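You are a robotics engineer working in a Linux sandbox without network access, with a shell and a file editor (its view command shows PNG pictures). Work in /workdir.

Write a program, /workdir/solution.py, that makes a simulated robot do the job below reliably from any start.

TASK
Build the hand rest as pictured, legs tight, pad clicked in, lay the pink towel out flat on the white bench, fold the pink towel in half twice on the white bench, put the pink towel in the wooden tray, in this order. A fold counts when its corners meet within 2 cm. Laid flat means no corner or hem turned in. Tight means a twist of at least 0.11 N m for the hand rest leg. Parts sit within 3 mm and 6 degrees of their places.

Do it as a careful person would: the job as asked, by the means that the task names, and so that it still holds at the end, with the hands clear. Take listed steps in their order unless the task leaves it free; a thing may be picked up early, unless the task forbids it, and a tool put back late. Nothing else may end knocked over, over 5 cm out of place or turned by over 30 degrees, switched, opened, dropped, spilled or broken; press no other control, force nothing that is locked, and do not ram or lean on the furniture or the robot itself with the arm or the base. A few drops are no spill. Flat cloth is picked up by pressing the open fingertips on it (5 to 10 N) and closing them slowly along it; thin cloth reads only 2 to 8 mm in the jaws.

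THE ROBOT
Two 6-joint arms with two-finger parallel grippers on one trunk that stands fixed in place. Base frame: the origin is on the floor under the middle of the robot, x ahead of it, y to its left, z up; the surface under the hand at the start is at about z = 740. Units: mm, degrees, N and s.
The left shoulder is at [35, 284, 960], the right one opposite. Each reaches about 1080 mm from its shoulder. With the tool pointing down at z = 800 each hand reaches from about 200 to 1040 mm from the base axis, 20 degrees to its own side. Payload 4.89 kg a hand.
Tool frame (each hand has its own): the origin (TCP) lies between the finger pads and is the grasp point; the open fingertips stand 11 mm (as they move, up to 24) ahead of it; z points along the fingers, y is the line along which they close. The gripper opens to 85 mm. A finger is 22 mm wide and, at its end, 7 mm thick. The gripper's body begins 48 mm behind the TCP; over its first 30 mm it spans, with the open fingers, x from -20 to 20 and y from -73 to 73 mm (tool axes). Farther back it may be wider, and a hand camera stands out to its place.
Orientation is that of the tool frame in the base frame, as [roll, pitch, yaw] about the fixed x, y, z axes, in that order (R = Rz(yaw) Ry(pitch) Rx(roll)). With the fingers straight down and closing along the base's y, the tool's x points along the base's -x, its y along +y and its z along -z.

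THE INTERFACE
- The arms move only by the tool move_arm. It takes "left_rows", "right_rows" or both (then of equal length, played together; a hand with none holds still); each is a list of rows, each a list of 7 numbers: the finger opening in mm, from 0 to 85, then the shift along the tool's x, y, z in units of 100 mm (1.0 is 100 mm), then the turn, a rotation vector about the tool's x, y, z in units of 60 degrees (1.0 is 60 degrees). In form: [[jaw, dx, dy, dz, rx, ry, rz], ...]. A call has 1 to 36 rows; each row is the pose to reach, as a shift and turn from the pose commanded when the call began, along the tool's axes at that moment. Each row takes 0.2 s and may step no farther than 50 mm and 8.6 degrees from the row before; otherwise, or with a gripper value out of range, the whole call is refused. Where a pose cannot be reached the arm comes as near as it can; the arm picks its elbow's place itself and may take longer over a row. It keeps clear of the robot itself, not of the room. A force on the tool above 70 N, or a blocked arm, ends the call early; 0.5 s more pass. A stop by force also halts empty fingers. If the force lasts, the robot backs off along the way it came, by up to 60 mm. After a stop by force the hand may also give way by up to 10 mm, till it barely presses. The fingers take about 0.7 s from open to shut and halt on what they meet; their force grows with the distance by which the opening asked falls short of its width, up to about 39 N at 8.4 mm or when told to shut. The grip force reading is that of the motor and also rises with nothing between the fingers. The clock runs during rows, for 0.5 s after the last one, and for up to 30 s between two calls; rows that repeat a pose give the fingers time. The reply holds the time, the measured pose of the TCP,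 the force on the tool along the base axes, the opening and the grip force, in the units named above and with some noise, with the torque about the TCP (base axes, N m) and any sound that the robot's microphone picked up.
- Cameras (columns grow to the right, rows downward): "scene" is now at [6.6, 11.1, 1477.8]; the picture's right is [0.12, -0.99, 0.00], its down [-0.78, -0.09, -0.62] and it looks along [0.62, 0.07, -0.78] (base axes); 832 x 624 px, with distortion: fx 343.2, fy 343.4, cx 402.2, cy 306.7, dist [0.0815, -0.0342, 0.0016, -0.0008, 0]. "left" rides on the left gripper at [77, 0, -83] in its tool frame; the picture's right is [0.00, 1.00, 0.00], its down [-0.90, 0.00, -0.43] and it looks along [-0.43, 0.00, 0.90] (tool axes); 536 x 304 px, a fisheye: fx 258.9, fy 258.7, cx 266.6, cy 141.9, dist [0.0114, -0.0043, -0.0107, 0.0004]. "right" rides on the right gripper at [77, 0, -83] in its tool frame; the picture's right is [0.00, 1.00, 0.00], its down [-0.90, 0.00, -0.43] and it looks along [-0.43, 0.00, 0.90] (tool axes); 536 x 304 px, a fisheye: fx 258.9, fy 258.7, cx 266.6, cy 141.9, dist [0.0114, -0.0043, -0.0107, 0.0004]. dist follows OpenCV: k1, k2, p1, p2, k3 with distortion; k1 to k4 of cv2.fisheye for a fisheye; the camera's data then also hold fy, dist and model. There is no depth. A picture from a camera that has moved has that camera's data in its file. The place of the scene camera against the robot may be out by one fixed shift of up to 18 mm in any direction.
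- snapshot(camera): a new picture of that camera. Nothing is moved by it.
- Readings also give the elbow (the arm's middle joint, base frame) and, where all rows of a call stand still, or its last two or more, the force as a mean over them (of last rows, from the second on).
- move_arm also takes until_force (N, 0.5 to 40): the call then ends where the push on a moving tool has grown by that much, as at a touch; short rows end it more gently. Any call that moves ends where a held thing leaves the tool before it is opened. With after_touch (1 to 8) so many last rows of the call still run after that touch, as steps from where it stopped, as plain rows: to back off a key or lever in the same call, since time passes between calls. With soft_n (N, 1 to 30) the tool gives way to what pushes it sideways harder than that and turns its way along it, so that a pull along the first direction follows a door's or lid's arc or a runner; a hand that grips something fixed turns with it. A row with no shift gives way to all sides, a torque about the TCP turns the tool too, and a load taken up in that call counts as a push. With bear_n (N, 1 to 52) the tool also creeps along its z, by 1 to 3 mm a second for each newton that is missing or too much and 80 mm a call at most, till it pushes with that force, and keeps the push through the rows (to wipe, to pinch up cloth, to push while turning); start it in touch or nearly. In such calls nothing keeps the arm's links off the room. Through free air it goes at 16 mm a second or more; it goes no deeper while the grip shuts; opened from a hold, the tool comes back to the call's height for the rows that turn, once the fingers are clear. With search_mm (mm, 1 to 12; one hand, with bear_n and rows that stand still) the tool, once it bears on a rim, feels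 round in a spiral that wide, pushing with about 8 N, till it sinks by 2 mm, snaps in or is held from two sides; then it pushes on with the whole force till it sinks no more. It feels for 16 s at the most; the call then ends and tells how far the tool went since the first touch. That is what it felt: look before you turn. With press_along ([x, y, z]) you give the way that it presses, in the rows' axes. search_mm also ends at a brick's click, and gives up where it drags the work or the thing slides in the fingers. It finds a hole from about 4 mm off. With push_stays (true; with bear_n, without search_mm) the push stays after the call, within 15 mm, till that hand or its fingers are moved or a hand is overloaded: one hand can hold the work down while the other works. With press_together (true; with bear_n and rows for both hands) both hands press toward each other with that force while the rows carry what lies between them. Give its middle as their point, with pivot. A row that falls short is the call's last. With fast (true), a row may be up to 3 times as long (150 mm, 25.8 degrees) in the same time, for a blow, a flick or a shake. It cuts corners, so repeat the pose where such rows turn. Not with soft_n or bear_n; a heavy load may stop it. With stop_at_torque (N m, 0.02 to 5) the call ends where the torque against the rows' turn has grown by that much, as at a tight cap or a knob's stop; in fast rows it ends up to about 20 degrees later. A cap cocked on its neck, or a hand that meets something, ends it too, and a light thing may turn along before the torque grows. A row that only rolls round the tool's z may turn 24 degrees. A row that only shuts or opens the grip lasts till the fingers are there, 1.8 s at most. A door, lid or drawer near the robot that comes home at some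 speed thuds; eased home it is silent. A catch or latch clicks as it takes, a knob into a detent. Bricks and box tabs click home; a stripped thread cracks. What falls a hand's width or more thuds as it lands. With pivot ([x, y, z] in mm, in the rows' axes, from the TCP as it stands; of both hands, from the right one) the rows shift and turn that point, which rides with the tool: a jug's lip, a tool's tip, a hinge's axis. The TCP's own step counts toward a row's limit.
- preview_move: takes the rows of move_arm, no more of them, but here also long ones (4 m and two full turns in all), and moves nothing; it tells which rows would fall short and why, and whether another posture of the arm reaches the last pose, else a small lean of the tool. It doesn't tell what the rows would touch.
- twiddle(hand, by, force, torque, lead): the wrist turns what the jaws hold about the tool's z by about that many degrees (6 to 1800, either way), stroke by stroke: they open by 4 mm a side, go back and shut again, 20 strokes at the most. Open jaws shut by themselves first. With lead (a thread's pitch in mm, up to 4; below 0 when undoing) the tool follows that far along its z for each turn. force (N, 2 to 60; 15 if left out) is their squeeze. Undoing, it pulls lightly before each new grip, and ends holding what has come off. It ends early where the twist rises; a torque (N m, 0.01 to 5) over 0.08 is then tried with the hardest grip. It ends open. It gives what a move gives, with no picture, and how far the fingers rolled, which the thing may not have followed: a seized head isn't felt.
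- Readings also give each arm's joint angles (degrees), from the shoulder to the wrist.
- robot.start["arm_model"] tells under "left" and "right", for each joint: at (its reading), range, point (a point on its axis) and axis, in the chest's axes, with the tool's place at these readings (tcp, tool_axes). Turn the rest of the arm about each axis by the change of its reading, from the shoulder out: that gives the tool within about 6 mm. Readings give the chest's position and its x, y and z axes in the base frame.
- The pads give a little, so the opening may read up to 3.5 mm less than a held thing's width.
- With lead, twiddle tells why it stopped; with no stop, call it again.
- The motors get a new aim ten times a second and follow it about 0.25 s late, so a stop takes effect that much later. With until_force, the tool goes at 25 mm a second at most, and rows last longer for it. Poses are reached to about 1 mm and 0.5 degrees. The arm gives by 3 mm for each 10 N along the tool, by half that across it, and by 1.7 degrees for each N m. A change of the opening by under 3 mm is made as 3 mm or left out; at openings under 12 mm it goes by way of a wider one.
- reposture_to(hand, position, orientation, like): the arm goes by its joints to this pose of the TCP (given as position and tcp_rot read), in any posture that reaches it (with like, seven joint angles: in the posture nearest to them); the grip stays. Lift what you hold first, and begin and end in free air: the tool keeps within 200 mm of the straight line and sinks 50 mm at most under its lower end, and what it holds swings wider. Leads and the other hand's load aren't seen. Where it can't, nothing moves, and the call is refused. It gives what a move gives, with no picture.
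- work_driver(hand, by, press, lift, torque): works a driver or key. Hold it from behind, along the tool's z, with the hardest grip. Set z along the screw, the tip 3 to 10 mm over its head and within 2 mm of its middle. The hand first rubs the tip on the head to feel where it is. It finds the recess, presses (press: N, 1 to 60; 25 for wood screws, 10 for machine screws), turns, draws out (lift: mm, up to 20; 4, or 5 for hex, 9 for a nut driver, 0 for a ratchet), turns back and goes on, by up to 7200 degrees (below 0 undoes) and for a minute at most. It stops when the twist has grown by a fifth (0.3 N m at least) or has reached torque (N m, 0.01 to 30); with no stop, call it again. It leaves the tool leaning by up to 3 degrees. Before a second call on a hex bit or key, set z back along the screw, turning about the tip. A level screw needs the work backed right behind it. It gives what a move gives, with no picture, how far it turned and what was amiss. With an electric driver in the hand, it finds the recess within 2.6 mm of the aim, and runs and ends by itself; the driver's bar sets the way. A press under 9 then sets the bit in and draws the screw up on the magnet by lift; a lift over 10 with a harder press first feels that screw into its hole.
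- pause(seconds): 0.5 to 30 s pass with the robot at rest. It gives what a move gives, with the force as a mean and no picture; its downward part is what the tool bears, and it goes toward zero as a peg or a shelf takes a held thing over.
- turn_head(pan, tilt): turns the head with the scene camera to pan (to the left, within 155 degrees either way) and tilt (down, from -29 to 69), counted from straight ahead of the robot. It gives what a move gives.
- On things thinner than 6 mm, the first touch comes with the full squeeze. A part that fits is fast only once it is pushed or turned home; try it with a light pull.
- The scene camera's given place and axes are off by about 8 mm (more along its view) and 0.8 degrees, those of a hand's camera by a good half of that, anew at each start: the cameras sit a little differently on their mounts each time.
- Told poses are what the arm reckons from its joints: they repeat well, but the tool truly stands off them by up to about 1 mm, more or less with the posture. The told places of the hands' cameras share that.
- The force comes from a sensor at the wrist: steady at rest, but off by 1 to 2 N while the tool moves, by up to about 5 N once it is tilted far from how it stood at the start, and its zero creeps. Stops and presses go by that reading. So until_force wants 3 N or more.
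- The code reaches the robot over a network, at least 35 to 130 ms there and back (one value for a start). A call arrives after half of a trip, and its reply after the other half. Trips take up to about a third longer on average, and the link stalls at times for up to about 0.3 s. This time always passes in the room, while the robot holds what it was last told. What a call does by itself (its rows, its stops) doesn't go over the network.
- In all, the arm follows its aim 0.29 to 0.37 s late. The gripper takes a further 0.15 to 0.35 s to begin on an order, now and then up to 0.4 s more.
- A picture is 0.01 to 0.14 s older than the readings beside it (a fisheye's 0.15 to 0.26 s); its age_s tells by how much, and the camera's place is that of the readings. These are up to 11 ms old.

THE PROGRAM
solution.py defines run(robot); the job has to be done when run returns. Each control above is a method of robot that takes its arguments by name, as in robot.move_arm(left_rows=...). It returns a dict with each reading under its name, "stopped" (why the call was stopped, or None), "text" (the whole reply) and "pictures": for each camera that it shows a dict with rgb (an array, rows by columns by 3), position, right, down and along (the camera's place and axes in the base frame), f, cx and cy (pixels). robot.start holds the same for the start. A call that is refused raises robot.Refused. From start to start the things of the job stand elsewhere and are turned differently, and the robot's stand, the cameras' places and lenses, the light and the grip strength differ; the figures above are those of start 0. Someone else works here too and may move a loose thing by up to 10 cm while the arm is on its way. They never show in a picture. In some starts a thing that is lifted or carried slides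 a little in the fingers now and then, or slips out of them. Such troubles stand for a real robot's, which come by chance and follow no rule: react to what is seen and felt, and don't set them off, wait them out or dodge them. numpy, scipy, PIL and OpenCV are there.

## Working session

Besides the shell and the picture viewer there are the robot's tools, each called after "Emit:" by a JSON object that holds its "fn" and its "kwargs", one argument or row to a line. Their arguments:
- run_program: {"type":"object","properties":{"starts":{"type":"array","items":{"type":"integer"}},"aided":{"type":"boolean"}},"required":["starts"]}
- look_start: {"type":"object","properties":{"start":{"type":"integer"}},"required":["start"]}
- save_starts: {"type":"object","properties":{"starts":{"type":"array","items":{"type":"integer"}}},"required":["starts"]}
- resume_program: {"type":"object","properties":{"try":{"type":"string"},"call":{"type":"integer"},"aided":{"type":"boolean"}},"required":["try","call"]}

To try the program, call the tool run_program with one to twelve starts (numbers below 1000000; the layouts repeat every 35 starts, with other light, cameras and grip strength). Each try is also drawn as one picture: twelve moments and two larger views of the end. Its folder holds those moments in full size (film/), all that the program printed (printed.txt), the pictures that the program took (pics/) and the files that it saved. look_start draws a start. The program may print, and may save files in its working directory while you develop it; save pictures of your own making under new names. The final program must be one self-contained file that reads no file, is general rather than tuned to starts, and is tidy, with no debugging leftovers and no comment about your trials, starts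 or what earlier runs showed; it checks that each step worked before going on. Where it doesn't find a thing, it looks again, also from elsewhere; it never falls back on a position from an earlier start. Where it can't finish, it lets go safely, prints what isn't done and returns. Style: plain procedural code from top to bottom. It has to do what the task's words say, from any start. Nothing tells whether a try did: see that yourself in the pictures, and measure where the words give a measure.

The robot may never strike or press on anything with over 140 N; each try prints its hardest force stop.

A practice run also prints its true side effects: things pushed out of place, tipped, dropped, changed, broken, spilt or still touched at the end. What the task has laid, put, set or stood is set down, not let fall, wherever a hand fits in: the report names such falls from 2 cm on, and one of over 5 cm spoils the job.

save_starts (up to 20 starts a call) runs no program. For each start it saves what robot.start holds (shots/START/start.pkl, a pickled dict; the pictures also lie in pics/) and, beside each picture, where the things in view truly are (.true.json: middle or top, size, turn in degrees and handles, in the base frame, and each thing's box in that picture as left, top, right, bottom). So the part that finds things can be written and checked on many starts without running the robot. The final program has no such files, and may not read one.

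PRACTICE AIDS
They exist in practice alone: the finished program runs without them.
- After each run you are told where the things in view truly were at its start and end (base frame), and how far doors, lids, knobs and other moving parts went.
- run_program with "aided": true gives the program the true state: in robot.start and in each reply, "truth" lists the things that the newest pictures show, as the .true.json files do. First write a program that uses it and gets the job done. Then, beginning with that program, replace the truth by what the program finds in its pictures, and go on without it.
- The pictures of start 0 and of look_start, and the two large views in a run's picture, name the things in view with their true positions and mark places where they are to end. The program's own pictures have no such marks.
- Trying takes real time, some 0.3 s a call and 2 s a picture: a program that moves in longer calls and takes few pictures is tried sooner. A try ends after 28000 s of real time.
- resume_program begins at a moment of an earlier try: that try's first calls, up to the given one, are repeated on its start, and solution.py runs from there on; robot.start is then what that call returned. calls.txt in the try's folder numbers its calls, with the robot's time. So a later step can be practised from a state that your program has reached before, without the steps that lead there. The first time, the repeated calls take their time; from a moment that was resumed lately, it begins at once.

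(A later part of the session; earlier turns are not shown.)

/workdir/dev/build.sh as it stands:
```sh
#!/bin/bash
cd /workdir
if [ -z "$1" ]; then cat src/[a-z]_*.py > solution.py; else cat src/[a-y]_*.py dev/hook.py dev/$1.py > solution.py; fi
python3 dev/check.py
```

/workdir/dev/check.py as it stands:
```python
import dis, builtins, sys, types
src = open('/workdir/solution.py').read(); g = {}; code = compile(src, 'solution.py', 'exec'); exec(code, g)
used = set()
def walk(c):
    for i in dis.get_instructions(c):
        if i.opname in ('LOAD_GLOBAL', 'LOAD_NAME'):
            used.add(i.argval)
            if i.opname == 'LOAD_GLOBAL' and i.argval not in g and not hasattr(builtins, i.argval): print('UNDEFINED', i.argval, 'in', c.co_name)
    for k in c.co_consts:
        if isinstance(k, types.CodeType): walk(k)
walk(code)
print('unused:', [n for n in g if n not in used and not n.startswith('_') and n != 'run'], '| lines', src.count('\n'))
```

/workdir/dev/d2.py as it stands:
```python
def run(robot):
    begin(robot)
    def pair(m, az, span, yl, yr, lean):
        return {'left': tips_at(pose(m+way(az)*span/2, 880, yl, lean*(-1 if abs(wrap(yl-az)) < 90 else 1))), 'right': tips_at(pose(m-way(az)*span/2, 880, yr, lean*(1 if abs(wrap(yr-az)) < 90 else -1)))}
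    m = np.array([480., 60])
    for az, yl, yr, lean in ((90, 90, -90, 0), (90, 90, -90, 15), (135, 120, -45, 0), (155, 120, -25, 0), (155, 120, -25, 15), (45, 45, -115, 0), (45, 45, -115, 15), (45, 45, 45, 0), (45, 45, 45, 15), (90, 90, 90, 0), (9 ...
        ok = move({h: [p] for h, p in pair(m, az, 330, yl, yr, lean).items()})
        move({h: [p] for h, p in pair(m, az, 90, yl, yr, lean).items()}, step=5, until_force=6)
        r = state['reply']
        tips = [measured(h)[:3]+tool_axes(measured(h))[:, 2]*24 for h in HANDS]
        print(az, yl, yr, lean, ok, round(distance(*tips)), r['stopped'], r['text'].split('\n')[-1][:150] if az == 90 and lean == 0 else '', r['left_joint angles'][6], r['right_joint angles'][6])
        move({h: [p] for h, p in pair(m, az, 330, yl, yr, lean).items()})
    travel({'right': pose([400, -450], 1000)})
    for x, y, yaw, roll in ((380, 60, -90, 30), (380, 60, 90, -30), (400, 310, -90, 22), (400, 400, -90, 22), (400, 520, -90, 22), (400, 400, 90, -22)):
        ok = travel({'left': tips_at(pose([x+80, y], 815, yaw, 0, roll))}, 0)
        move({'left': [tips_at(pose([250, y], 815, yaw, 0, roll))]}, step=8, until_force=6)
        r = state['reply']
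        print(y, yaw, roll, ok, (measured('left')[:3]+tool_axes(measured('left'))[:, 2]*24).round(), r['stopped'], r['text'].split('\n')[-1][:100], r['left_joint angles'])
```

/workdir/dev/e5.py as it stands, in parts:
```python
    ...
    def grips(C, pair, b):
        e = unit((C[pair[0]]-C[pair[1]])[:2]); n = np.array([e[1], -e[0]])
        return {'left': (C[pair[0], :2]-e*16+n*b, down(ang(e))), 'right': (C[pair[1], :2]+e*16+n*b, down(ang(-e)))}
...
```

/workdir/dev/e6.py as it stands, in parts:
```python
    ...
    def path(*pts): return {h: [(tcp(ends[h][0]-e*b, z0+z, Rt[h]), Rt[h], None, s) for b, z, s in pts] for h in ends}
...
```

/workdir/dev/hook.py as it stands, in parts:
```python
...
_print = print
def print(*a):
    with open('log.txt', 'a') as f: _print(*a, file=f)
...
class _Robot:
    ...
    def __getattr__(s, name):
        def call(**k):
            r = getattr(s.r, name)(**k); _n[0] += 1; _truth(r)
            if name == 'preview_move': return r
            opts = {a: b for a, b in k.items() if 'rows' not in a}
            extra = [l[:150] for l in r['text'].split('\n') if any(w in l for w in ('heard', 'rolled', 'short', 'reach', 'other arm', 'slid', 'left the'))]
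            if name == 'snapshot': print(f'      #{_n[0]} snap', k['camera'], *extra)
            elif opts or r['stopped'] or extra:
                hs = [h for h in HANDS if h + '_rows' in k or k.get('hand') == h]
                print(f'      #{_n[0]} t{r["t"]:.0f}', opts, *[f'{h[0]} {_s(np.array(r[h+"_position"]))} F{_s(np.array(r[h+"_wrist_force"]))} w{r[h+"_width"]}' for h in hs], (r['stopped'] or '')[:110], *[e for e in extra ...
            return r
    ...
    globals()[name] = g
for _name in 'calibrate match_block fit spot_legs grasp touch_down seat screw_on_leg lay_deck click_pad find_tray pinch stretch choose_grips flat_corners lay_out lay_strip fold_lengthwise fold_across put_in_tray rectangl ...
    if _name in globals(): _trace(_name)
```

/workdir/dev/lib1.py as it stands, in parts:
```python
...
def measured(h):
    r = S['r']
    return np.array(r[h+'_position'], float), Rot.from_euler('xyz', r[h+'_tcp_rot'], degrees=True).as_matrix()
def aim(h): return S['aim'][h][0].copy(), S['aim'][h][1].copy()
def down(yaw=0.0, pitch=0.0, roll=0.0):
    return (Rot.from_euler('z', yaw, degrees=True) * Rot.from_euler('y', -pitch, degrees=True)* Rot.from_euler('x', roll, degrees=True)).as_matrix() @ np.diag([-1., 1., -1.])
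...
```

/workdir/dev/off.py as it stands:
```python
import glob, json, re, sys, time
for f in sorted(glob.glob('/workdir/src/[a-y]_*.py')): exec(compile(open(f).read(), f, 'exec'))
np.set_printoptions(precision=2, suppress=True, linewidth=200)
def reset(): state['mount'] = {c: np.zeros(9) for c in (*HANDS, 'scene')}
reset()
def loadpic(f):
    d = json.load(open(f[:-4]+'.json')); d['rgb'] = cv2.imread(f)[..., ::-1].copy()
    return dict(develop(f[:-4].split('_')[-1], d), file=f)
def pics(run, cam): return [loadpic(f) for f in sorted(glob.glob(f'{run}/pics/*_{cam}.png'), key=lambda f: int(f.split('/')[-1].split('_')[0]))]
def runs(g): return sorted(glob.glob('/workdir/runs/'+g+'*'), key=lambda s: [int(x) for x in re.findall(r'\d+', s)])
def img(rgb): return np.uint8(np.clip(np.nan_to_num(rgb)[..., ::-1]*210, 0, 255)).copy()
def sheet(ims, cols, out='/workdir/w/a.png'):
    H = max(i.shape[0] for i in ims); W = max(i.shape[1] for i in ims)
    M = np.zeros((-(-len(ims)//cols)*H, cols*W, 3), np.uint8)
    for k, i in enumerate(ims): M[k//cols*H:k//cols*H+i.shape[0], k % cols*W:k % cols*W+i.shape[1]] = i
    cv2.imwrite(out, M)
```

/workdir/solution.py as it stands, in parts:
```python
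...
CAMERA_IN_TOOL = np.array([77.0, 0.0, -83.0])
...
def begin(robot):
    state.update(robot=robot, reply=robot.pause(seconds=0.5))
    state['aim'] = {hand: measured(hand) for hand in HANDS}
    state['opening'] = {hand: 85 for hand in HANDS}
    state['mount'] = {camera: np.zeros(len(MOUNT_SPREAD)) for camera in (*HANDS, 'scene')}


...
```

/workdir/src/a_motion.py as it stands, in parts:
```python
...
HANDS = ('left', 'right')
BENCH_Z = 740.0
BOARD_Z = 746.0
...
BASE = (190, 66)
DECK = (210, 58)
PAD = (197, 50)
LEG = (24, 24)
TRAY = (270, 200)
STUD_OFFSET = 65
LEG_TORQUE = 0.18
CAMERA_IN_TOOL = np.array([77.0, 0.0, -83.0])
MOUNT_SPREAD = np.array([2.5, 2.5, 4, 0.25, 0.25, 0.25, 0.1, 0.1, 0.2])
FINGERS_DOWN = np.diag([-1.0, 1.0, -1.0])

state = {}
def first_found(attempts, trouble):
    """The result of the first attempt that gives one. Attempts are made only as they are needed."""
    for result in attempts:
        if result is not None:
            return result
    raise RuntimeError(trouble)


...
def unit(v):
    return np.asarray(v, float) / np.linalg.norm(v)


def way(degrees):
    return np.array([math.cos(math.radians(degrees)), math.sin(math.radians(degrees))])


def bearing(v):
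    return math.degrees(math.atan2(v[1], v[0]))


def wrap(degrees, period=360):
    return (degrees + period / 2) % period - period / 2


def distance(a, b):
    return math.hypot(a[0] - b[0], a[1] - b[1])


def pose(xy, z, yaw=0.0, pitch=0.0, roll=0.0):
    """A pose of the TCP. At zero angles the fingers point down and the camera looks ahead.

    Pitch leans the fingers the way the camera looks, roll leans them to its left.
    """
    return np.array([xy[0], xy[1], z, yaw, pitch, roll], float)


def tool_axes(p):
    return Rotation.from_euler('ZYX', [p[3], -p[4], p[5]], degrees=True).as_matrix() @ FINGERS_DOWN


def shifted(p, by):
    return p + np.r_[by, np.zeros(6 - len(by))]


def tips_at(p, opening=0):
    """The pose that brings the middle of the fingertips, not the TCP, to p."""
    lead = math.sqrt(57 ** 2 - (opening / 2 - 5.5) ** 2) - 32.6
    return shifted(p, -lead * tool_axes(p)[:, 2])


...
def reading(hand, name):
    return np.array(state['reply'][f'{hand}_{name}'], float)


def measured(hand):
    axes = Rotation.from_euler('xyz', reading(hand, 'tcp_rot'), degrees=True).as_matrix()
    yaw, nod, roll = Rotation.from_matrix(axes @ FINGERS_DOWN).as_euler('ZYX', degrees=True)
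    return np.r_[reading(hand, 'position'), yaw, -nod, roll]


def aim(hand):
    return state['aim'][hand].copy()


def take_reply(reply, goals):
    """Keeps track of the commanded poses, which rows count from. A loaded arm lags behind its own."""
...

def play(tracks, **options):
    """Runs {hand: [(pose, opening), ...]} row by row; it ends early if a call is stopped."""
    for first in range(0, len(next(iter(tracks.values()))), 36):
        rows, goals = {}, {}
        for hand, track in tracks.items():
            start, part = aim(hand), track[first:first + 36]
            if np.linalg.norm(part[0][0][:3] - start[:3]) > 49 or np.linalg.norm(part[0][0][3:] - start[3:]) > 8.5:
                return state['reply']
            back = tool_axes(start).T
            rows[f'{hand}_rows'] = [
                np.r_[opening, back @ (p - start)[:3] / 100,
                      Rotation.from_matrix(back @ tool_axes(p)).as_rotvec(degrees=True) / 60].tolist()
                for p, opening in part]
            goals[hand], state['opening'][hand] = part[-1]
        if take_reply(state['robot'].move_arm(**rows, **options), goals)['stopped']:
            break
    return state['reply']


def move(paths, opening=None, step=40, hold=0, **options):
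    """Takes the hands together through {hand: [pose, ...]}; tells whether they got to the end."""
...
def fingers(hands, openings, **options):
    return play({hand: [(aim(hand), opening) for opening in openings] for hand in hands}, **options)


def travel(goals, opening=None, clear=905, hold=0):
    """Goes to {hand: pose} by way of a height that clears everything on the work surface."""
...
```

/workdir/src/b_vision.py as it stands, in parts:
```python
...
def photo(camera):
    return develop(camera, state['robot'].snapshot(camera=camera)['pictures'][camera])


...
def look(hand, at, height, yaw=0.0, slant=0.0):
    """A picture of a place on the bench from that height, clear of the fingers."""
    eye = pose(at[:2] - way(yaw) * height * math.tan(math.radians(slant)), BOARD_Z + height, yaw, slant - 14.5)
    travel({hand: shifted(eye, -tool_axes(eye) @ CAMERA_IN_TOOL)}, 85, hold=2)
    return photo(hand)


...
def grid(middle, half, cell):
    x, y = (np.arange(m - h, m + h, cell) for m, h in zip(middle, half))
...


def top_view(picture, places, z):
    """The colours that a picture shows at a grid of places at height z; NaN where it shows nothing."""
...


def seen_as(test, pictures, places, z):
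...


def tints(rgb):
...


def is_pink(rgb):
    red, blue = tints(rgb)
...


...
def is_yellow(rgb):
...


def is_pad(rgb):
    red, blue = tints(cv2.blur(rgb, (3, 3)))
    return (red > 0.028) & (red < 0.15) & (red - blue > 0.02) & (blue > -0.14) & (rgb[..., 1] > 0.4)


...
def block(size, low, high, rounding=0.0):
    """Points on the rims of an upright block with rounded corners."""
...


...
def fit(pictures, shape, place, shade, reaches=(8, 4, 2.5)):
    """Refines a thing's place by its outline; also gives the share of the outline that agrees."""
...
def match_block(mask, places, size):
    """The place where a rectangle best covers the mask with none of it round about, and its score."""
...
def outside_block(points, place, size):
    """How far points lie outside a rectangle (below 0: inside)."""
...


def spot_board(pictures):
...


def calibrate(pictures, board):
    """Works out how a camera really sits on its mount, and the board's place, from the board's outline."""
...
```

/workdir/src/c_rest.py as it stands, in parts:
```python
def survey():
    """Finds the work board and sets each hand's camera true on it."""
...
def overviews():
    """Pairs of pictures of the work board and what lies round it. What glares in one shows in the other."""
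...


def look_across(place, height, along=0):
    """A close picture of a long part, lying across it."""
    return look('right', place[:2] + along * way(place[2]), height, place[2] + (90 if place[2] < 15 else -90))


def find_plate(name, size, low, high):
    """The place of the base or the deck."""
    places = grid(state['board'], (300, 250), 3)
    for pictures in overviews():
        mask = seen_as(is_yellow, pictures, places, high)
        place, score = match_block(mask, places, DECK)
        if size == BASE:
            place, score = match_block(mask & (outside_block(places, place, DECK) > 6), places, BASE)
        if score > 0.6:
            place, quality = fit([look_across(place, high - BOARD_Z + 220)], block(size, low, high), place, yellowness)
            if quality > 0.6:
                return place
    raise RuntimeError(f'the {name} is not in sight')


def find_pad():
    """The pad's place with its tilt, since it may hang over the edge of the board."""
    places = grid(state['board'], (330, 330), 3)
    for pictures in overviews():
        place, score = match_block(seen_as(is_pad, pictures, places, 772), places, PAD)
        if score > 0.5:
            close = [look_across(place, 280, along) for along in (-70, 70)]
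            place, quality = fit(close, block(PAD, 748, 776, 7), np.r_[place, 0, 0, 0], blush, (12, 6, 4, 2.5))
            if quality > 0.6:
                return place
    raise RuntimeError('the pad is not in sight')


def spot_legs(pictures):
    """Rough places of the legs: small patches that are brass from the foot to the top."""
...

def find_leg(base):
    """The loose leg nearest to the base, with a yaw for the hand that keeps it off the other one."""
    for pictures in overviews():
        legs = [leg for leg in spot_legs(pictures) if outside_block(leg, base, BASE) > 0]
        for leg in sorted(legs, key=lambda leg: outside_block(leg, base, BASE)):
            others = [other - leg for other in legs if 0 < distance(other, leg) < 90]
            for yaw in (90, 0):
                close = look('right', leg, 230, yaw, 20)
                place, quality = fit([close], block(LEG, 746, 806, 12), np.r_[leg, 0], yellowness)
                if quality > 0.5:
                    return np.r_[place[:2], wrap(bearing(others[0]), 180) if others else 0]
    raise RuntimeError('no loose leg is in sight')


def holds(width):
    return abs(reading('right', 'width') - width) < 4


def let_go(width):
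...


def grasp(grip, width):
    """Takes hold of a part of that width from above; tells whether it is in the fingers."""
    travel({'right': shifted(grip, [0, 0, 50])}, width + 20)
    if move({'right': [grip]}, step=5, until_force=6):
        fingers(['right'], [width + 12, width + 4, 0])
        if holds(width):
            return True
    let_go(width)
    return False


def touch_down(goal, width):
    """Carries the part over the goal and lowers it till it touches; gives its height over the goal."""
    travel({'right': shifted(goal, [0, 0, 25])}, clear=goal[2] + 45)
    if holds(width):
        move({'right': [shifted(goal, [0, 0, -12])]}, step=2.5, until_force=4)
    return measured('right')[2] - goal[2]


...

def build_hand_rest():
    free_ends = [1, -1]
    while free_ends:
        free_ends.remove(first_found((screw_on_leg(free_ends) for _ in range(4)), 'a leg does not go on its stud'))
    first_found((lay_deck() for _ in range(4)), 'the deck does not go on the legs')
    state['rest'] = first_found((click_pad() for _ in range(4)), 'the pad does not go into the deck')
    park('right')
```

```bash
cd /workdir; python3 - <<'E'
s=open('src/b_vision.py').read()
s=s.replace("tints(cv2.blur(rgb, (3, 3)))","tints(cv2.GaussianBlur(rgb, (3, 3), 0))")
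open('src/b_vision.py','w').write(s)

s=open('src/a_motion.py').read()
s=s.replace('''def play(tracks''','''def row(start, goal, opening):
    back = tool_axes(start).T
    turn = Rotation.from_matrix(back @ tool_axes(goal)).as_rotvec(degrees=True)
    return np.r_[opening, back @ (goal - start)[:3] / 100, turn / 60].tolist()


def can_reach(hand, goal):
    rows = [row(aim(hand), p, 40) for p in np.linspace(aim(hand), goal, 5)[1:]]
    return 'row 4' not in state['robot'].preview_move(**{f'{hand}_rows': rows})['text']


def play(tracks''')
s=s.replace('''            back = tool_axes(start).T
            rows[f'{hand}_rows'] = [
                np.r_[opening, back @ (p - start)[:3] / 100,
                      Rotation.from_matrix(back @ tool_axes(p)).as_rotvec(degrees=True) / 60].tolist()
                for p, opening in part]
''','''            rows[f'{hand}_rows'] = [row(start, p, opening) for p, opening in part]
''')
s=s.replace("TRAY = (270, 200)\n","TRAY = (270, 200)\nTOWEL = (375, 279)\n")
s=s.replace("FINGERS_DOWN =","""HAND_BALLS = np.array([[0, 22, 10, 12], [0, -22, 10, 12], [0, 45, -50, 27], [0, -45, -50, 27],
                       [77, 0, -83, 23], [0, 0, -100, 45], [0, 0, -200, 55]])
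FINGERS_DOWN =""")
open('src/a_motion.py','w').write(s)

s=open('src/c_rest.py').read()
a=s.index('def look_across'); b=s.index('def find_plate')
s=s[:a]+'''def close_looks(place, height, along=0):
    """Two pictures of a long part from opposite sides, so that the camera's errors cancel."""
    return [look('right', place[:2] + side * along * way(place[2]), height, np.clip(place[2] + side * 90, -105, 140), 5)
            for side in (1, -1)]


'''+s[b:]
s=s.replace("fit([look_across(place, high - BOARD_Z + 220)], block","fit(close_looks(place, high - BOARD_Z + 220), block")
s=s.replace("close = [look_across(place, 280, along) for along in (-70, 70)]","close = close_looks(place, 280, 70)")
s=s.replace('''blush, (12, 6, 4, 2.5))
            if quality > 0.6:''','''blush, (12, 6, 4, 2.5))
            if quality > 0.4:''')
a=s.index('def find_leg'); b=s.index('def holds')
s=s[:a]+'''def find_leg(base):
    """A grip on the loose leg nearest to the base, turned so that the fingers miss the other leg."""
    for pictures in overviews():
        legs = [leg for leg in spot_legs(pictures) if outside_block(leg, base, BASE) > 0]
        for leg in sorted(legs, key=lambda leg: outside_block(leg, base, BASE)):
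            for side in (90, 0):
                close = look('right', leg, 230, side, 20)
                place, quality = fit([close], block(LEG, 746, 806, 12), np.r_[leg, 0], yellowness)
                for yaw in (0, 40, -40, 90) if quality > 0.5 else ():
                    room = [outside_block(other, np.r_[leg, yaw], (22, 100)) for other in legs if other is not leg]
                    if min(room, default=99) > 18 and can_reach('right', pose(place, 795, yaw)):
                        return pose(place, 800, yaw)
    raise RuntimeError('no loose leg is in sight')


'''+s[b:]
a=s.index('def touch_down'); b=s.index('def build_hand_rest')
s=s[:a]+'''def touch_down(goal, width, hover):
    """Carries the part over the goal and lowers it till it touches; gives its height over the goal."""
    travel({'right': shifted(goal, [0, 0, hover])}, clear=goal[2] + hover)
    if holds(width):
        move({'right': [shifted(goal, [0, 0, -12])]}, step=3, until_force=4)
    return measured('right')[2] - goal[2] if holds(width) else -math.inf


def feel_for_seat(goal, beside, width):
    """Lowers the part to its seat. A touch beside the seat first tells how far it has slid in the fingers."""
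    slide = touch_down(beside, width, 42)
    if slide < -9:
        return False
    goal = shifted(goal, [0, 0, slide])
    if touch_down(goal, width, 14) > 2:
        fingers(['right'], [0] * 3, bear_n=9, search_mm=5)
        move({'right': [np.r_[measured('right')[:3], goal[3:]]]})
    return holds(width) and abs(measured('right')[2] - goal[2]) < 2.5


def seat(grip, goal, beside, width):
    """Takes a part to its seat and keeps hold of it there. A part that won't sit is put back."""
    if not grasp(grip, width):
        return False
    if feel_for_seat(goal, beside, width):
        return True
    if holds(width):
        move({'right': [shifted(aim('right'), [0, 0, 45])]}, step=5)
        touch_down(grip, width, 45)
    let_go(width)
    return False


def screw_on_leg(end):
    """Screws a loose leg tight on the stud at that end of the base; gives the stud's place."""
    base = find_plate('base', BASE, 747, 756.5)
    grip = find_leg(base)
    stud, inward = (base[:2] + end * offset * way(base[2]) for offset in (STUD_OFFSET, STUD_OFFSET - 22))
    if not seat(grip, pose(stud, 815, grip[3]), pose(inward, 811, grip[3]), LEG[1]):
        return None
    for _ in range(3):
        reply = state['robot'].twiddle(hand='right', by=1800, lead=1.25, torque=LEG_TORQUE)
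        if take_reply(reply, {'right': aim('right')})['stopped']:
            break
    joints = reading('right', 'joint angles')
    wrist = joints[0] - joints[6]
    state['aim']['right'][3] = wrist + wrap(measured('right')[3] - wrist)
    let_go(LEG[1])
    if 'rose to the torque' not in (reply['stopped'] or ''):
        raise RuntimeError('a leg does not come tight')
    return stud


def lay_deck():
    """Sets the deck on the pegs of the legs; gives its place there."""
    base = find_plate('base', BASE, 747, 756.5)
    deck = find_plate('deck', DECK, 746, 762)
    on_pegs = pose(base[:2] + 15 * way(base[2]), 848, base[2])
    if not seat(pose(deck, 768.5, deck[2]), pose(base, 839, base[2]), on_pegs, DECK[1]):
        return None
    let_go(DECK[1])
    return base


def click_pad():
    """Presses the pad into the deck's rim till it clicks; gives its place there."""
    deck = find_plate('deck', DECK, 817, 833)
    pad = find_pad()
    on_rim = pose(deck, 866, deck[2] + 12)
    if not seat(pose(pad, 779 + pad[5], pad[2], -pad[3]), pose(deck, 862, deck[2]), on_rim, PAD[1]):
        return None
    clicked = any('snap' in fingers(['right'], [0] * 8, bear_n=push)['text'] for push in (28, 36))
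    let_go(PAD[1])
    if not clicked:
        raise RuntimeError('the pad does not click in')
    return deck


'''+s[b:]
s=s.replace('''    free_ends = [1, -1]
    while free_ends:
        free_ends.remove(first_found((screw_on_leg(free_ends) for _ in range(4)), 'a leg does not go on its stud'))
''','''    for end in (1, -1):
        first_found((screw_on_leg(end) for _ in range(4)), 'a leg does not go on its stud')
''')
open('src/c_rest.py','w').write(s)
E
cat > src/d_cloth.py <<'E'


# ---------------------------------------------------------------- seeing the towel

def lane(along=0.0, across=0.0):
    """A place on the free stretch of bench left of the work board, counted from the middle of its near end."""
    return np.array([max(state['board'][0] - 180, 280) + along, state['board'][1] + 300 + across])


def trace_towel(pictures, z):
    """The rim of the towel's footprint as points 2 mm apart, anticlockwise. What stands higher is carved away."""
    places = grid(np.mean([picture['position'][:2] for picture in pictures], 0), (450, 400), 1.25)
    views = [top_view(picture, places, z) for picture in pictures]
    pink, unseen = np.array([is_pink(view) for view in views]), np.isnan(views)[..., 0]
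    mask = (pink.any(0) & (pink | unseen).all(0)).astype(np.uint8)
    mask = cv2.morphologyEx(mask, cv2.MORPH_CLOSE, np.ones((3, 3)))
    rim = max(cv2.findContours(mask, cv2.RETR_EXTERNAL, cv2.CHAIN_APPROX_NONE)[0], key=cv2.contourArea, default=None)
    if rim is None or cv2.contourArea(rim) < 3000:
        return None
    rim = places[rim[:, 0, 1], rim[:, 0, 0]]
    rim = np.mean([np.roll(rim, shift, 0) for shift in (-1, 0, 1)], 0)
    along = np.r_[0, np.cumsum(np.linalg.norm(np.diff(rim, axis=0), axis=1))]
    return np.stack([np.interp(np.arange(0, along[-1], 2), along, column) for column in rim.T], 1)


def find_towel(near, spread=110, height=420, z=743):
    """Looks at the towel from three sides, and from farther apart if it isn't there."""
    sides = np.array([(-0.7, 1), (0.7, 0), (-0.7, -1)])
    sightings = (trace_towel([look('left', near + side * wide, high, 90) for side in sides], z)
                 for wide, high in ((spread, height), (200, 470)))
    return first_found(sightings, 'the towel is not in sight')


def straight_run(rim):
    """How many points of the rim, from its first one on, lie nearly in a line."""
    for count in range(10, len(rim)):
        run = rim[4:count] - rim[4]
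        if abs(run @ way(bearing(run[-1]) + 90)).max() > 2 + 0.05 * count:
            return count
    return len(rim)


def corners_of(rim):
    """The points of the rim that stick out, each with a mark for how much it looks like a corner of the towel."""
    back, ahead = rim - np.roll(rim, 14, 0), np.roll(rim, -14, 0) - rim
    turn = np.array([wrap(bearing(a) - bearing(b)) for a, b in zip(ahead, back)])
    corners = []
    for index in np.flatnonzero((turn > 40) & (turn == np.max([np.roll(turn, k) for k in range(-12, 13)], 0))):
        sides = [np.roll(rim, -index, 0), np.roll(rim, -index - 1, 0)[::-1]]
        runs = [straight_run(side) for side in sides]
        starts = [side[4:12].mean(0) for side in sides]
        ways = [unit(side[16:24].mean(0) - start) for side, start in zip(sides, starts)]
        angle = np.clip(wrap(bearing(ways[1]) - bearing(ways[0]) - 90) + 90, 5, 175)
        apex = starts[0] + ways[0] * np.linalg.lstsq(np.c_[ways[0], -ways[1]], starts[1] - starts[0], rcond=None)[0][0]
        blunt = distance(apex, rim[index])
        mark = math.exp(-((angle - 85) / 35) ** 2 - (blunt / 15) ** 2) * min(min(runs) / 40, 1)
        corners.append({'point': apex if blunt < 6 else rim[index], 'mark': mark, 'inward': unit(ways[0] + ways[1]),
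                        'sides': [side[:run] for side, run in zip(sides, runs)]})
    return corners


def rectangle(rim):
    """The tightest rectangle round the rim: its place, its size, and how far the rim falls short of it."""
    middle, size, yaw = cv2.minAreaRect(rim.astype(np.float32))
    box = cv2.boxPoints((middle, size, yaw))
    border = np.vstack([np.linspace(a, b, 20) for a, b in zip(box, np.roll(box, 1, 0))])
    shortfall = np.linalg.norm(border[:, None] - rim, axis=2).min(1).max()
    return np.r_[middle, wrap(yaw + 90 * (size[0] < size[1]), 180)], np.sort(size)[::-1], shortfall


def lies_flat(rim):
    _, size, shortfall = rectangle(rim)
    marks = [corner['mark'] for corner in corners_of(rim)]
    return abs(size - TOWEL).max() < 10 and shortfall < 13 and len(marks) == 4 and min(marks) > 0.7


def grip_choices(rim):
    """Pairs of places to pinch, the best first: the ends of a short hem, else two corners."""
    corners, choices = corners_of(rim), []
    for number, corner in enumerate(corners):
        for side, turn in zip(corner['sides'], (90, -90)):
            if len(side) > 110:
                other = min(corners, key=lambda other: distance(other['point'], side[-1]))
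                whole = distance(other['point'], side[-1]) < 25 and len(side) < 152
                end = other['point'] if whole else side[:135][-1]
                along = unit(end - corner['point'])
                inward = 14 * way(bearing(along) + turn)
                margin = 16 if whole and other['mark'] > 0.7 else 30
                choices.append((1 + corner['mark'] + (other['mark'] if whole else -0.2),
                                [corner['point'] + 16 * along + inward, end - margin * along + inward]))
        for other in corners[:number]:
            choices.append((corner['mark'] + other['mark'] - (distance(corner['point'], other['point']) > 400),
                            [c['point'] + 20 * c['inward'] for c in (corner, other)]))
    return [grips for _, grips in sorted(choices, key=lambda choice: -choice[0])]


# ---------------------------------------------------------------- handling the towel

def hand_balls(p):
    return p[:3] + HAND_BALLS[:, :3] @ tool_axes(p).T


def has_room(poses):
    """Whether hands in these poses keep off the hand rest, the tray, what stands behind it, and each other."""
    radii, balls = HAND_BALLS[:, 3], [hand_balls(p) for p in poses.values()]
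    obstacles = [(state['rest'], (DECK[0], BASE[1]), 859), (state['tray'], TRAY, 768),
                 (np.r_[state['board'][:2] + [330, 720], 0], (300, 500), 1005)]
    gaps = [np.maximum(outside_block(centres, place, size), centres[:, 2] - top) - radii
            for centres in balls for place, size, top in obstacles]
    if len(balls) == 2:
        gaps.append(np.linalg.norm(balls[0][:, None] - balls[1], axis=2) - radii[:, None] - radii)
        wrists = balls[0][-1] - balls[1][-1]
        gaps.append(np.linalg.norm(wrists) - 120 - 80 * abs(unit(wrists)[0]))
    return min(np.min(gap) for gap in gaps) > 4


def pinch_poses(grips):
    """Ways to set one or two hands on these places, the best first: closing across the line between them."""
    if len(grips) == 1:
        return [{hand: tips_at(pose(grips[0], 748, yaw), 40)} for hand in HANDS for yaw in (0, 90, -90, 45, -45)]
    left, right = grips if -25 <= bearing(grips[0] - grips[1]) < 155 else grips[::-1]
    line = bearing(left - right)
    right_yaws = [(max(line - 180, -100), -1)] * (line > 55) + [(line, 1)]
    return [{'left': tips_at(pose(left, 748, line, -lean), 40), 'right': tips_at(pose(right, 748, yaw, sign * lean), 40)}
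            for lean in (0, 7, 14) for yaw, sign in right_yaws]


def holding_cloth(hands):
    return [hand for hand in hands if reading(hand, 'width') > 1.2]


def pinch(poses, opening=40):
    """Presses the open fingertips on the cloth, closes them slowly and lifts; gives the hands that have cloth."""
    hover = {hand: shifted(p, [0, 0, 25]) for hand, p in poses.items()}
    if not travel(hover, opening):
        return []
    move({hand: [p] for hand, p in poses.items()}, step=5, until_force=5)
    fingers(poses, [opening] * 3 + list(range(opening - 10, 14, -10)) + [0], bear_n=6)
    move({hand: [shifted(aim(hand), [0, 0, 40])] for hand in poses}, step=15)
    return holding_cloth(poses)


def release(hands):
    """Opens the fingers and draws them out of the cloth along their own length."""
    move({hand: [shifted(aim(hand), [0, 0, 4])] for hand in hands}, 35, hold=2)
    move({hand: [shifted(aim(hand), -50 * tool_axes(aim(hand))[:, 2])] for hand in hands}, step=15)


def turned_about(p, middle, degrees):
    return np.r_[middle + distance(p, middle) * way(bearing(p[:2] - middle) + degrees), p[2], p[3] + degrees, p[4:]]


def hold_up(hands):
    """Lifts the towel clear, over the near end of the lane and square to it; gives how far it hangs down."""
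    starts = {hand: aim(hand) for hand in hands}
    middle = np.mean([p[:2] for p in starts.values()], 0)
    turn = 90 - bearing(starts['left'] - starts['right']) if len(hands) == 2 else -starts[hands[0]][3]
    height = 1160 if len(hands) == 2 else 1250
    stages = [(0, 930), *((share, height) for share in (0.25, 0.5, 0.75, 1))]
    move({hand: [shifted(turned_about(p, middle, share * turn), [*(lane(20) - middle) * share, z - p[2]])
                 for share, z in stages] for hand, p in starts.items()}, step=35)
    if len(hands) == 1:
        return 420
    outward = (470 - distance(aim('left'), aim('right'))) / 2
    move({'left': [shifted(aim('left'), [0, outward])], 'right': [shifted(aim('right'), [0, -outward])]},
         step=3, until_force=3)
    return np.interp(distance(aim('left'), aim('right')), (260, 330, 430), (345, 250, 200))


def drag_out(hands, hang):
    """Lowers the hanging towel till its lower edge lies down, and draws the rest out along the lane."""
    span = distance(aim('left'), aim('right')) - 8 if len(hands) == 2 else 0
    length = np.clip(hang, 250, 400)
    stages = [(-30, 814 + hang, span), (-15, 774 + hang, span), (80, 714 + hang, span),
              (length - 10, 785, min(span, 250)), (length - 5, 776, min(span, 250))]
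    paths = {hand: [pose(lane(along, width / 2 if hand == 'left' else -width / 2), z, aim(hand)[3])
                    for along, z, width in stages] for hand in hands}
    if 'right' in hands and aim('right')[3] > 20:
        paths = {hand: [np.r_[p[:2], max(p[2], 812), p[3:]] for p in path] for hand, path in paths.items()}
    move(paths, step=28)
    release(hands)


def lay_flat():
    """Takes the towel by its best corners and lays it out anew till it lies flat; gives its rim."""
    for attempt in range(12):
        rim = find_towel(lane(170))
        if lies_flat(rim):
            return rim
        singles = [[corner['point'] + 20 * corner['inward']]
                   for corner in sorted(corners_of(rim), key=lambda corner: -corner['mark'])]
        choices = singles if attempt == 6 else grip_choices(rim) + singles
        poses = first_found((poses for grips in choices for poses in pinch_poses(grips)
                             if has_room(poses) and all(can_reach(*item) for item in poses.items())),
                            'the towel offers no hold')
        hands = pinch(poses)
        step_aside([hand for hand in HANDS if hand not in hands])
        if hands:
            drag_out(hands, hold_up(hands))
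        step_aside(['right'])
    raise RuntimeError('the towel does not lie flat')


def step_aside(hands):
    if hands:
        travel({hand: pose(lane(120, 300 if hand == 'left' else -420), 1060) for hand in hands})


def find_tray():
    places = grid(lane(150, 400), (330, 330), 4)
    for across, yaw in ((350, 0), (350, 90), (450, 45)):
        place, score = match_block(seen_as(is_yellow, [look('left', lane(150, across), 450, yaw)], places, 760),
                                   places, TRAY)
        if score > 0.5:
            picture = look('left', place, 430, 90)
            place, _ = match_block(seen_as(is_yellow, [picture], places, 768), places, TRAY)
            place, quality = fit([picture], block(TRAY, BENCH_Z, 768), place, yellowness)
            if quality > 0.5:
                return place
    raise RuntimeError('the tray is not in sight')
E
cat > /tmp/t4.py <<'E'
exec(open('/workdir/dev/off.py').read())
exec(open('/workdir/dev/draw.py').read())
ims=[]
for run in runs('014'):
    reset(); P=pics(run,'left')[1:4]; b,q=calibrate(P,spot_board(P[:2])); state['board']=b
    T=json.loads(open(run+'/towel.jsonl').readline())[1]
    ims.append(draw(P[1:2],T,np.array(T['centre'][:2]),(150,190),1))
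sheet(ims,4)
E
cat > dev/draw.py <<'E'
def draw(P,T,mid,half=(260,250),cell=1.6,z=743,label=''):
    places=grid(mid,half,cell); V=np.array([top_view(p,places,z) for p in P])
    d=np.array([np.linalg.norm(places-p['position'][:2],axis=2) for p in P]); d[np.isnan(V[...,0])]=1e9
    im=img(np.take_along_axis(V,d.argmin(0)[None,...,None],0)[0]*1.1)[::-1,::-1].copy()
    px=lambda q:(int(round((places[-1,-1,1]-q[1])/cell)),int(round((places[-1,-1,0]-q[0])/cell)))
    rim=trace_towel(P,z)
    if rim is not None:
        for q in rim[::3]: cv2.circle(im,px(q),0,(0,120,0),-1)
        for c in corners_of(rim): cv2.putText(im,f"{c['mark']:.1f}"[1:] if c['mark']<.95 else '1',px(c['point']-c['inward']*14+[-4,8]),0,.4,(200,0,0),1)
        G=grip_choices(rim)
        if G and not lies_flat(rim):
            for g in G[0]: cv2.circle(im,px(g),4,(0,255,255),1)
    if T:
        for k,c in enumerate(T['own_corners']): cv2.circle(im,px(c),2,[(0,0,255),(0,255,0),(255,0,0),(0,0,0)][k],-1)
    cv2.putText(im,label,(3,14),0,.45,(0,0,0),3); cv2.putText(im,label,(3,14),0,.45,(0,255,255),1)
    return im
E
python3 /tmp/t4.py
```

```text
(no output)
```

View /workdir/w/a.png

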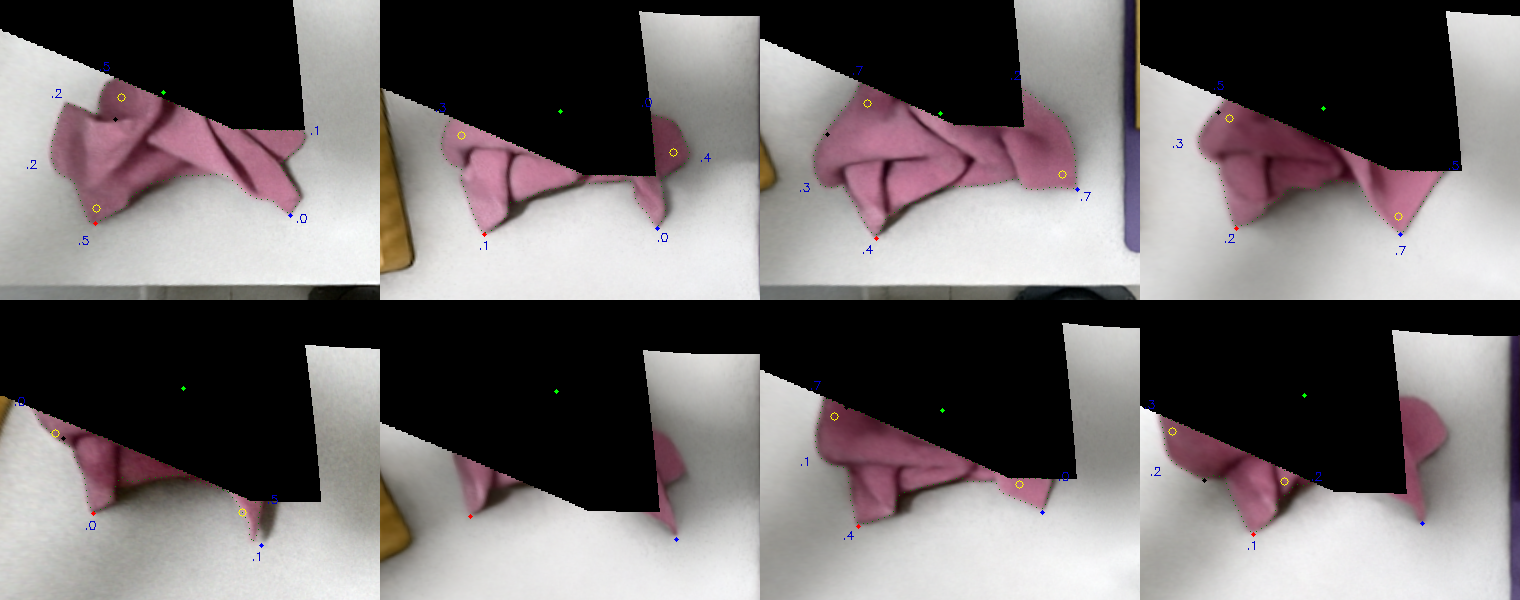

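```bash
cd /workdir; sed -n '106,113p' runs/014_start87/calls.txt | cut -c1-200; grep -n -B4 -A3 "deck \[470" runs/014_start87/log.txt | cut -c1-150; grep -n -B7 "TRUE hand rest leg \[307.0, -49.0, 855" runs/014_start87/log.txt | cut -c1-150
```

```text
106 376.1 s snapshot
107 380.3 s move_arm
108 380.4 s snapshot
109 384.7 s move_arm
110 387.6 s move_arm
111 389.7 s move_arm
112 391.2 s move_arm
113 394.1 s move_arm
115-      #106 snap right
116- match_block (<(200, 167)> <(200, 167, 2)> (210 58)) -> ([492.5,-147.7,0.0] 0.9543899)
117-      #108 snap right
118- fit ((<pic>) <(8, 3)> [492.5,-147.7,0.0] yellowness) -> ([494.0,-146.6,-0.2] 1.00)
119:      TRUE hand rest deck [470.0, -153.0, 754.0] 0.0 0
120-      TRUE hand rest deck [445.0, -159.0, 754.0] 0.0 0
121-      #110 t388 {'until_force': 6} r [493.7,-146.5,775.4] F[0.6,0.2,0.7] w78.4 stopped in row 11 (right hand): the force on the tool changed by as
122-  grasp ([494.0,-146.6,768.5,-0.2,0.0,0.0] 58) -> False
65-      #59 snap right
66-      #61 snap right
67- spot_legs ((<pic> <pic>)) -> ([304.5,-47.7])
68-      #63 snap right
69- fit ((<pic>) <(48, 3)> [304.5,-47.7,0.0] yellowness) -> ([307.6,-48.3,4.9] 1.00)
70-      #65 t217 {'until_force': 6} r [307.9,-47.8,800.0] F[-0.1,-0.1,0.1] w43.9 
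71-  grasp ([307.6,-48.3,800.0,0.0,0.0,0.0] 24) -> True
72:      TRUE hand rest leg [307.0, -49.0, 855.0] -11.0 1
```

```bash
cd /workdir; python3 - <<'E'
s=open('src/c_rest.py').read()
a=s.index('def grasp'); b=s.index('def touch_down')
s=s[:a]+'''def part_unmoved(grip, size):
    """Whether a last look shows the part all over the place where it was found."""
    picture, places = photo('right'), grid(grip, (110, 110), 2)
    inside = outside_block(places, grip[[0, 1, 3]], size) < -5
    rgb = np.vstack([top_view(picture, places, z) for z in (BOARD_Z + 4, grip[2] - 6)])
    seen = np.vstack([inside, inside]) & (rgb[..., 1] > 0.15)
    missing = seen & ~is_yellow(rgb) & ~is_pad(rgb) & (rgb[..., 1] < 1.03)
    return missing.sum() <= 0.07 * seen.sum()


def grasp(grip, size):
    """Takes hold of a part from above; tells whether it is in the fingers."""
    travel({'right': shifted(grip, [*-45 * way(grip[3]), 55])}, 85, hold=2)
    if not part_unmoved(grip, size):
        return False
    move({'right': [shifted(grip, [0, 0, 45])]}, size[1] + 20, step=15)
    if move({'right': [grip]}, step=5, until_force=6):
        fingers(['right'], [size[1] + 12, size[1] + 4, 0])
        if holds(size[1]):
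            return True
    let_go(size[1])
    return False


'''+s[b:]
s=s.replace('''def seat(grip, goal, beside, width):
    """Takes a part to its seat and keeps hold of it there. A part that won't sit is put back."""
    if not grasp(grip, width):''','''def seat(grip, goal, beside, size):
    """Takes a part to its seat and keeps hold of it there. A part that won't sit is put back."""
    width = size[1]
    if not grasp(grip, size):''')
s=s.replace("grip[3]), LEG[1]):","grip[3]), LEG):").replace("on_pegs, DECK[1])","on_pegs, DECK)").replace("on_rim, PAD[1])","on_rim, PAD)")
s=s.replace("can_reach('right', pose(place, 795, yaw))","can_reach('right', pose(leg - 45 * way(yaw), 795, yaw))")
open('src/c_rest.py','w').write(s)

s=open('src/b_vision.py').read()
s=s.replace("    travel({hand: shifted(eye, -tool_axes(eye) @ CAMERA_IN_TOOL)}, 85, hold=2)","    travel({hand: shifted(eye, -tool_axes(eye) @ CAMERA_IN_TOOL)}, 85 if state['opening'][hand] else 0, hold=2)")
open('src/b_vision.py','w').write(s)

s=open('src/d_cloth.py').read()
s=s.replace('''        mark = math.exp(-((angle - 85) / 35) ** 2 - (blunt / 15) ** 2) * min(min(runs) / 40, 1)
        corners.append({'point': apex if blunt < 6 else rim[index], 'mark': mark, 'inward': unit(ways[0] + ways[1]),
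''','''        square = math.exp(-((angle - 88) / 25) ** 2 - (blunt / 15) ** 2) * min(min(runs) / 50, 1) ** 2
        sharp = np.clip((turn[index] - 50) / 55, 0, 1)
        corners.append({'point': apex if blunt < 6 else rim[index], 'mark': max(square, 0.6 * sharp),
                        'inward': unit(unit(ahead[index]) - unit(back[index])),
''')
s=s.replace('''def pinch(poses, opening=40):
    """Presses the open fingertips on the cloth, closes them slowly and lifts; gives the hands that have cloth."""
    hover = {hand: shifted(p, [0, 0, 25]) for hand, p in poses.items()}
    if not travel(hover, opening):
        return []
''','''def towel_unmoved(hand, rim):
    """Whether a last look shows no bare bench where the towel was found."""
    places = grid(aim(hand), (220, 220), 3)
    rgb = top_view(photo(hand), places, 743)
    inside = cv2.fillPoly(np.zeros(rgb.shape[:2], np.uint8), [np.int32((rim - places[0, 0])[:, ::-1] / 3)], 1)
    return not cv2.erode(inside & ~is_pink(rgb) & (rgb[..., 1] > 0.6), np.ones((4, 4))).any()


def pinch(poses, rim, opening=40):
    """Presses the open fingertips on the cloth, closes them slowly and lifts; gives the hands that have cloth."""
    hover = {hand: shifted(p, [0, 0, 30]) for hand, p in poses.items()}
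    if not travel(hover, opening, hold=2) or not all(towel_unmoved(hand, rim) for hand in poses):
        return []
''')
s=s.replace("hands = pinch(poses)","hands = pinch(poses, rim)")
s=s.replace("-420), 1060) for hand in hands})","-420), 1060) for hand in hands}, 85)")
open('src/d_cloth.py','w').write(s)
E
cat > src/e_fold.py <<'E'


# ---------------------------------------------------------------- folding

TRIM = {'first': 0.0, 'second': 0.0, 'across': 8.0, 'lean1': 30, 'lean2': 30, 'spine': 14, 'lean3': 20}


def lay_doubled(ends, lean, length, drag=30):
    """Lays down cloth that hangs from its crease, which is drawn to the hands' right till it comes to the ends.

    The loose edges touch down first and stay behind. Tells whether the hands still held it at the end.
    """
    stages = [(length + drag, length + 45), (length + drag, length + 25), (length + drag - 60, length - 25),
              (50, 75), (0, 15)]
    paths = {hand: [tips_at(pose(end[:2] + back * way(end[3] + 90), end[2] + up, end[3], 0, lean))
                    for back, up in stages] for hand, end in ends.items()}
    move({hand: [np.r_[aim(hand)[:2], path[0][2], aim(hand)[3:]], path[0]] for hand, path in paths.items()},
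         step=20, hold=2)
    move({hand: path[1:] for hand, path in paths.items()}, step=15)
    held = len(holding_cloth(ends)) == len(ends)
    release(ends)
    return held


def fold_lengthwise(rim):
    """Lifts the flat towel by both ends of its middle line and lays it down doubled."""
    place, _, _ = rectangle(rim)
    corners = sorted((corner['point'] for corner in corners_of(rim)), key=lambda point: point @ way(place[2]))
    near, far = np.mean(corners[:2], 0), np.mean(corners[2:], 0)
    yaw = bearing(far - near)
    aside = TRIM['first'] * way(yaw + 90)
    near_hand, far_hand = HANDS if lane()[1] < 60 else HANDS[::-1]
    grips = {near_hand: near + 20 * way(yaw) + aside, far_hand: far - 20 * way(yaw) + aside}
    hands = pinch({hand: tips_at(pose(grip, 747, yaw), 40) for hand, grip in grips.items()}, rim)
    if len(hands) == 2:
        span = distance(*grips.values())
        lay_doubled({near_hand: pose(lane(20, -25), BENCH_Z), far_hand: pose(lane(20 + span, -25), BENCH_Z)},
                    TRIM['lean1'], TOWEL[1] / 2)
    elif hands:
        put_back(hands)
    part_hands()


def put_back(hands):
    move({hand: [shifted(aim(hand), [0, 0, -32])] for hand in hands}, step=15)
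    release(hands)


def part_hands():
    travel({hand: pose(lane(120, 150 if hand == 'left' else -420), 1060) for hand in HANDS}, 85)


def fold_across(rim):
    """Lifts the doubled towel by its middle and lays it down doubled again."""
    place, _, _ = rectangle(rim)
    grip = place[:2] + TRIM['second'] * way(place[2]) + TRIM['across'] * way(place[2] + 90)
    if pinch({'left': tips_at(pose(grip, 752, place[2] + 90), 50)}, rim, 50):
        lay_doubled({'left': pose(lane(235, 10), BENCH_Z, 90)}, TRIM['lean2'], TOWEL[0] / 2 - 3)


def put_in_tray(rim):
    """Takes the folded towel by its crease and lays it down in the tray."""
    tray = state['tray'] = find_tray()
    place, size, _ = rectangle(rim)
    grip = place[:2] + (size[0] / 2 - TRIM['spine']) * way(place[2]) + 5 * way(place[2] + 90)
    if pinch({'left': tips_at(pose(grip, 754, place[2] + 90, 0, 20), 55)}, rim, 55):
        lay_doubled({'left': pose(tray[:2] + 82 * way(tray[2]), BOARD_Z, tray[2] + 90)}, TRIM['lean3'], TOWEL[0] / 2 - 3, 15)
E
cat > dev/r2.py <<'E'
def _corners(tag):
    t = _json.loads(open('towel.jsonl').readlines()[-1])[1]; C = np.array(t['own_corners'])
    print('RESULT', tag, _json.dumps(C.astype(int).tolist()))
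def run(robot):
    begin(_Robot(robot))
    try:
        survey()
        for p in (pose((232, -243), 795), pose((500, -243), 795), pose((1300, -243), 795)):
            print(repr(robot.preview_move(right_rows=[row(aim('right'), q, 40) for q in np.linspace(aim('right'), p, 5)[1:]])['text']))
        state['rest'] = np.r_[state['board'][:2] + [45, 92], 0]
        state['tray'] = find_tray()
        rim = lay_flat(); _corners('flat')
        fold_lengthwise(rim); rim = find_towel(lane(190, 45), 60, 400, 745); _corners('fold1')
        fold_across(rim); rim = find_towel(lane(150, 0), 50, 330, 748); _corners('fold2')
        put_in_tray(rim); rim = find_towel(state['tray'][:2], 50, 330, 754); rectangle(rim); _corners('tray')
        _print('done')
    except Exception as e:
        print(_tb.format_exc()); _print('FAILED', e)
E
sed -i "s/find_tray pinch stretch choose_grips flat_corners lay_out lay_strip/find_tray pinch hold_up part_unmoved towel_unmoved can_reach lay_doubled/" dev/hook.py; sed -i 's/for attempt in range(12)/for attempt in range(6)/' src/d_cloth.py; bash dev/build.sh r2
cat > dev/mock.py <<'E'
# dry run with a kinematic fake robot: catches crashes and row-limit violations only
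import sys, os; os.chdir('/tmp'); exec(open('/workdir/solution.py').read())
class Mock:
    Refused = ValueError
    def __init__(s):
        s.P = {h: np.array([500., 200 if h == 'left' else -200, 1020]) for h in HANDS}; s.R = {h: FINGERS_DOWN.copy() for h in HANDS}; s.w = {h: 85 for h in HANDS}; s.t = 0; s.start = s.rep(); s.thing = 4
    def rep(s, stop=None):
        r = {'t': s.t, 'stopped': stop, 'text': 'snap'}
        for h in HANDS: r.update({h+'_position': s.P[h].tolist(), h+'_tcp_rot': Rotation.from_matrix(s.R[h]).as_euler('xyz', degrees=True).tolist(), h+'_wrist_force': [0, 0, 0], h+'_width': s.w[h], h+'_joint angles': [0]*7})
        return r
    def pause(s, **k): return s.rep()
    def preview_move(s, **k): return s.rep()
    def twiddle(s, **k): return s.rep('rose to the torque')
    def move_arm(s, **k):
        for h in HANDS:
            if h+'_rows' not in k: continue
            P0, R0 = s.P[h].copy(), s.R[h].copy(); n = len(k[h+'_rows']); assert n <= 36
            for r in k[h+'_rows']:
                P = P0+R0@r[1:4]*100; R = R0@Rotation.from_rotvec(np.array(r[4:])*60, degrees=True).as_matrix()
                assert np.linalg.norm(P-s.P[h]) <= 50 and np.degrees(Rotation.from_matrix(R.T@s.R[h]).magnitude()) <= 8.6 and 0 <= r[0] <= 85
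                s.P[h], s.R[h], s.w[h] = P, R, max(r[0], s.thing)
        s.t += n*.2+.5
        if k.get('until_force') == 3: return s.rep('force')
        return s.rep()
m = Mock(); begin(m); state.update(board=np.array([550., -245, 0]), rest=np.array([595., -153, 0]), tray=np.array([534., 455, 17]))
def rect(c, a, b):
    K = np.array([(-a, -b), (a, -b), (a, b), (-a, b), (-a, -b)])/2+c
    return np.vstack([np.linspace(p, q, int(distance(p, q)/2), endpoint=False) for p, q in zip(K, K[1:])])
towel_unmoved = part_unmoved = lambda *a: True
find_tray = lambda *a: state['tray']
E
cat > /tmp/t5.py <<'E'
exec(open('/workdir/dev/mock.py').read())
seq=[rect(lane(170),150,190),rect(lane(170),340,279),rect(lane(187),375,279)]
find_towel=lambda *a: seq.pop(0)
rim=lay_flat(); _print(m.t); fold_lengthwise(rim); fold_across(rect(lane(187,45),375,140)); put_in_tray(rect(lane(150,0),190,140)); _print(m.t)
m.thing=24; _print(seat(pose((400,-200),800),pose((600,-150),815),pose((580,-150),811),LEG))
E
rm -f /tmp/log.txt; python3 /tmp/t5.py; grep "pinch" /tmp/log.txt | cut -c1-200
```

```text
unused: ['largest_patch', 'build_hand_rest'] | lines 964
62.400000000000006
129.09999999999997
False
pinch ({left:[606.3,-25.9,769.9,0.0,-14.0,0.0],right:[473.7,-25.9,769.9,0.0,14.0,0.0]} <(340, 2)>) -> (left right)
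pinch ({left:[384.0,178.5,770.5,90.0,0.0,0.0],right:[384.0,-68.5,770.5,-90.0,0.0,0.0]} <(618, 2)>) -> (left right)
 pinch ({left:[389.5,55.0,769.5,0.0,0.0,0.0],right:[724.5,55.0,769.5,0.0,0.0,0.0]} <(652, 2)>) -> (left right)
 pinch ({left:[557.0,108.0,773.0,90.0,0.0,0.0]} <(514, 2)> 50) -> (left)
 pinch ({left:[607.8,60.0,772.8,90.0,0.0,20.0]} <(330, 2)> 55) -> (left)
```

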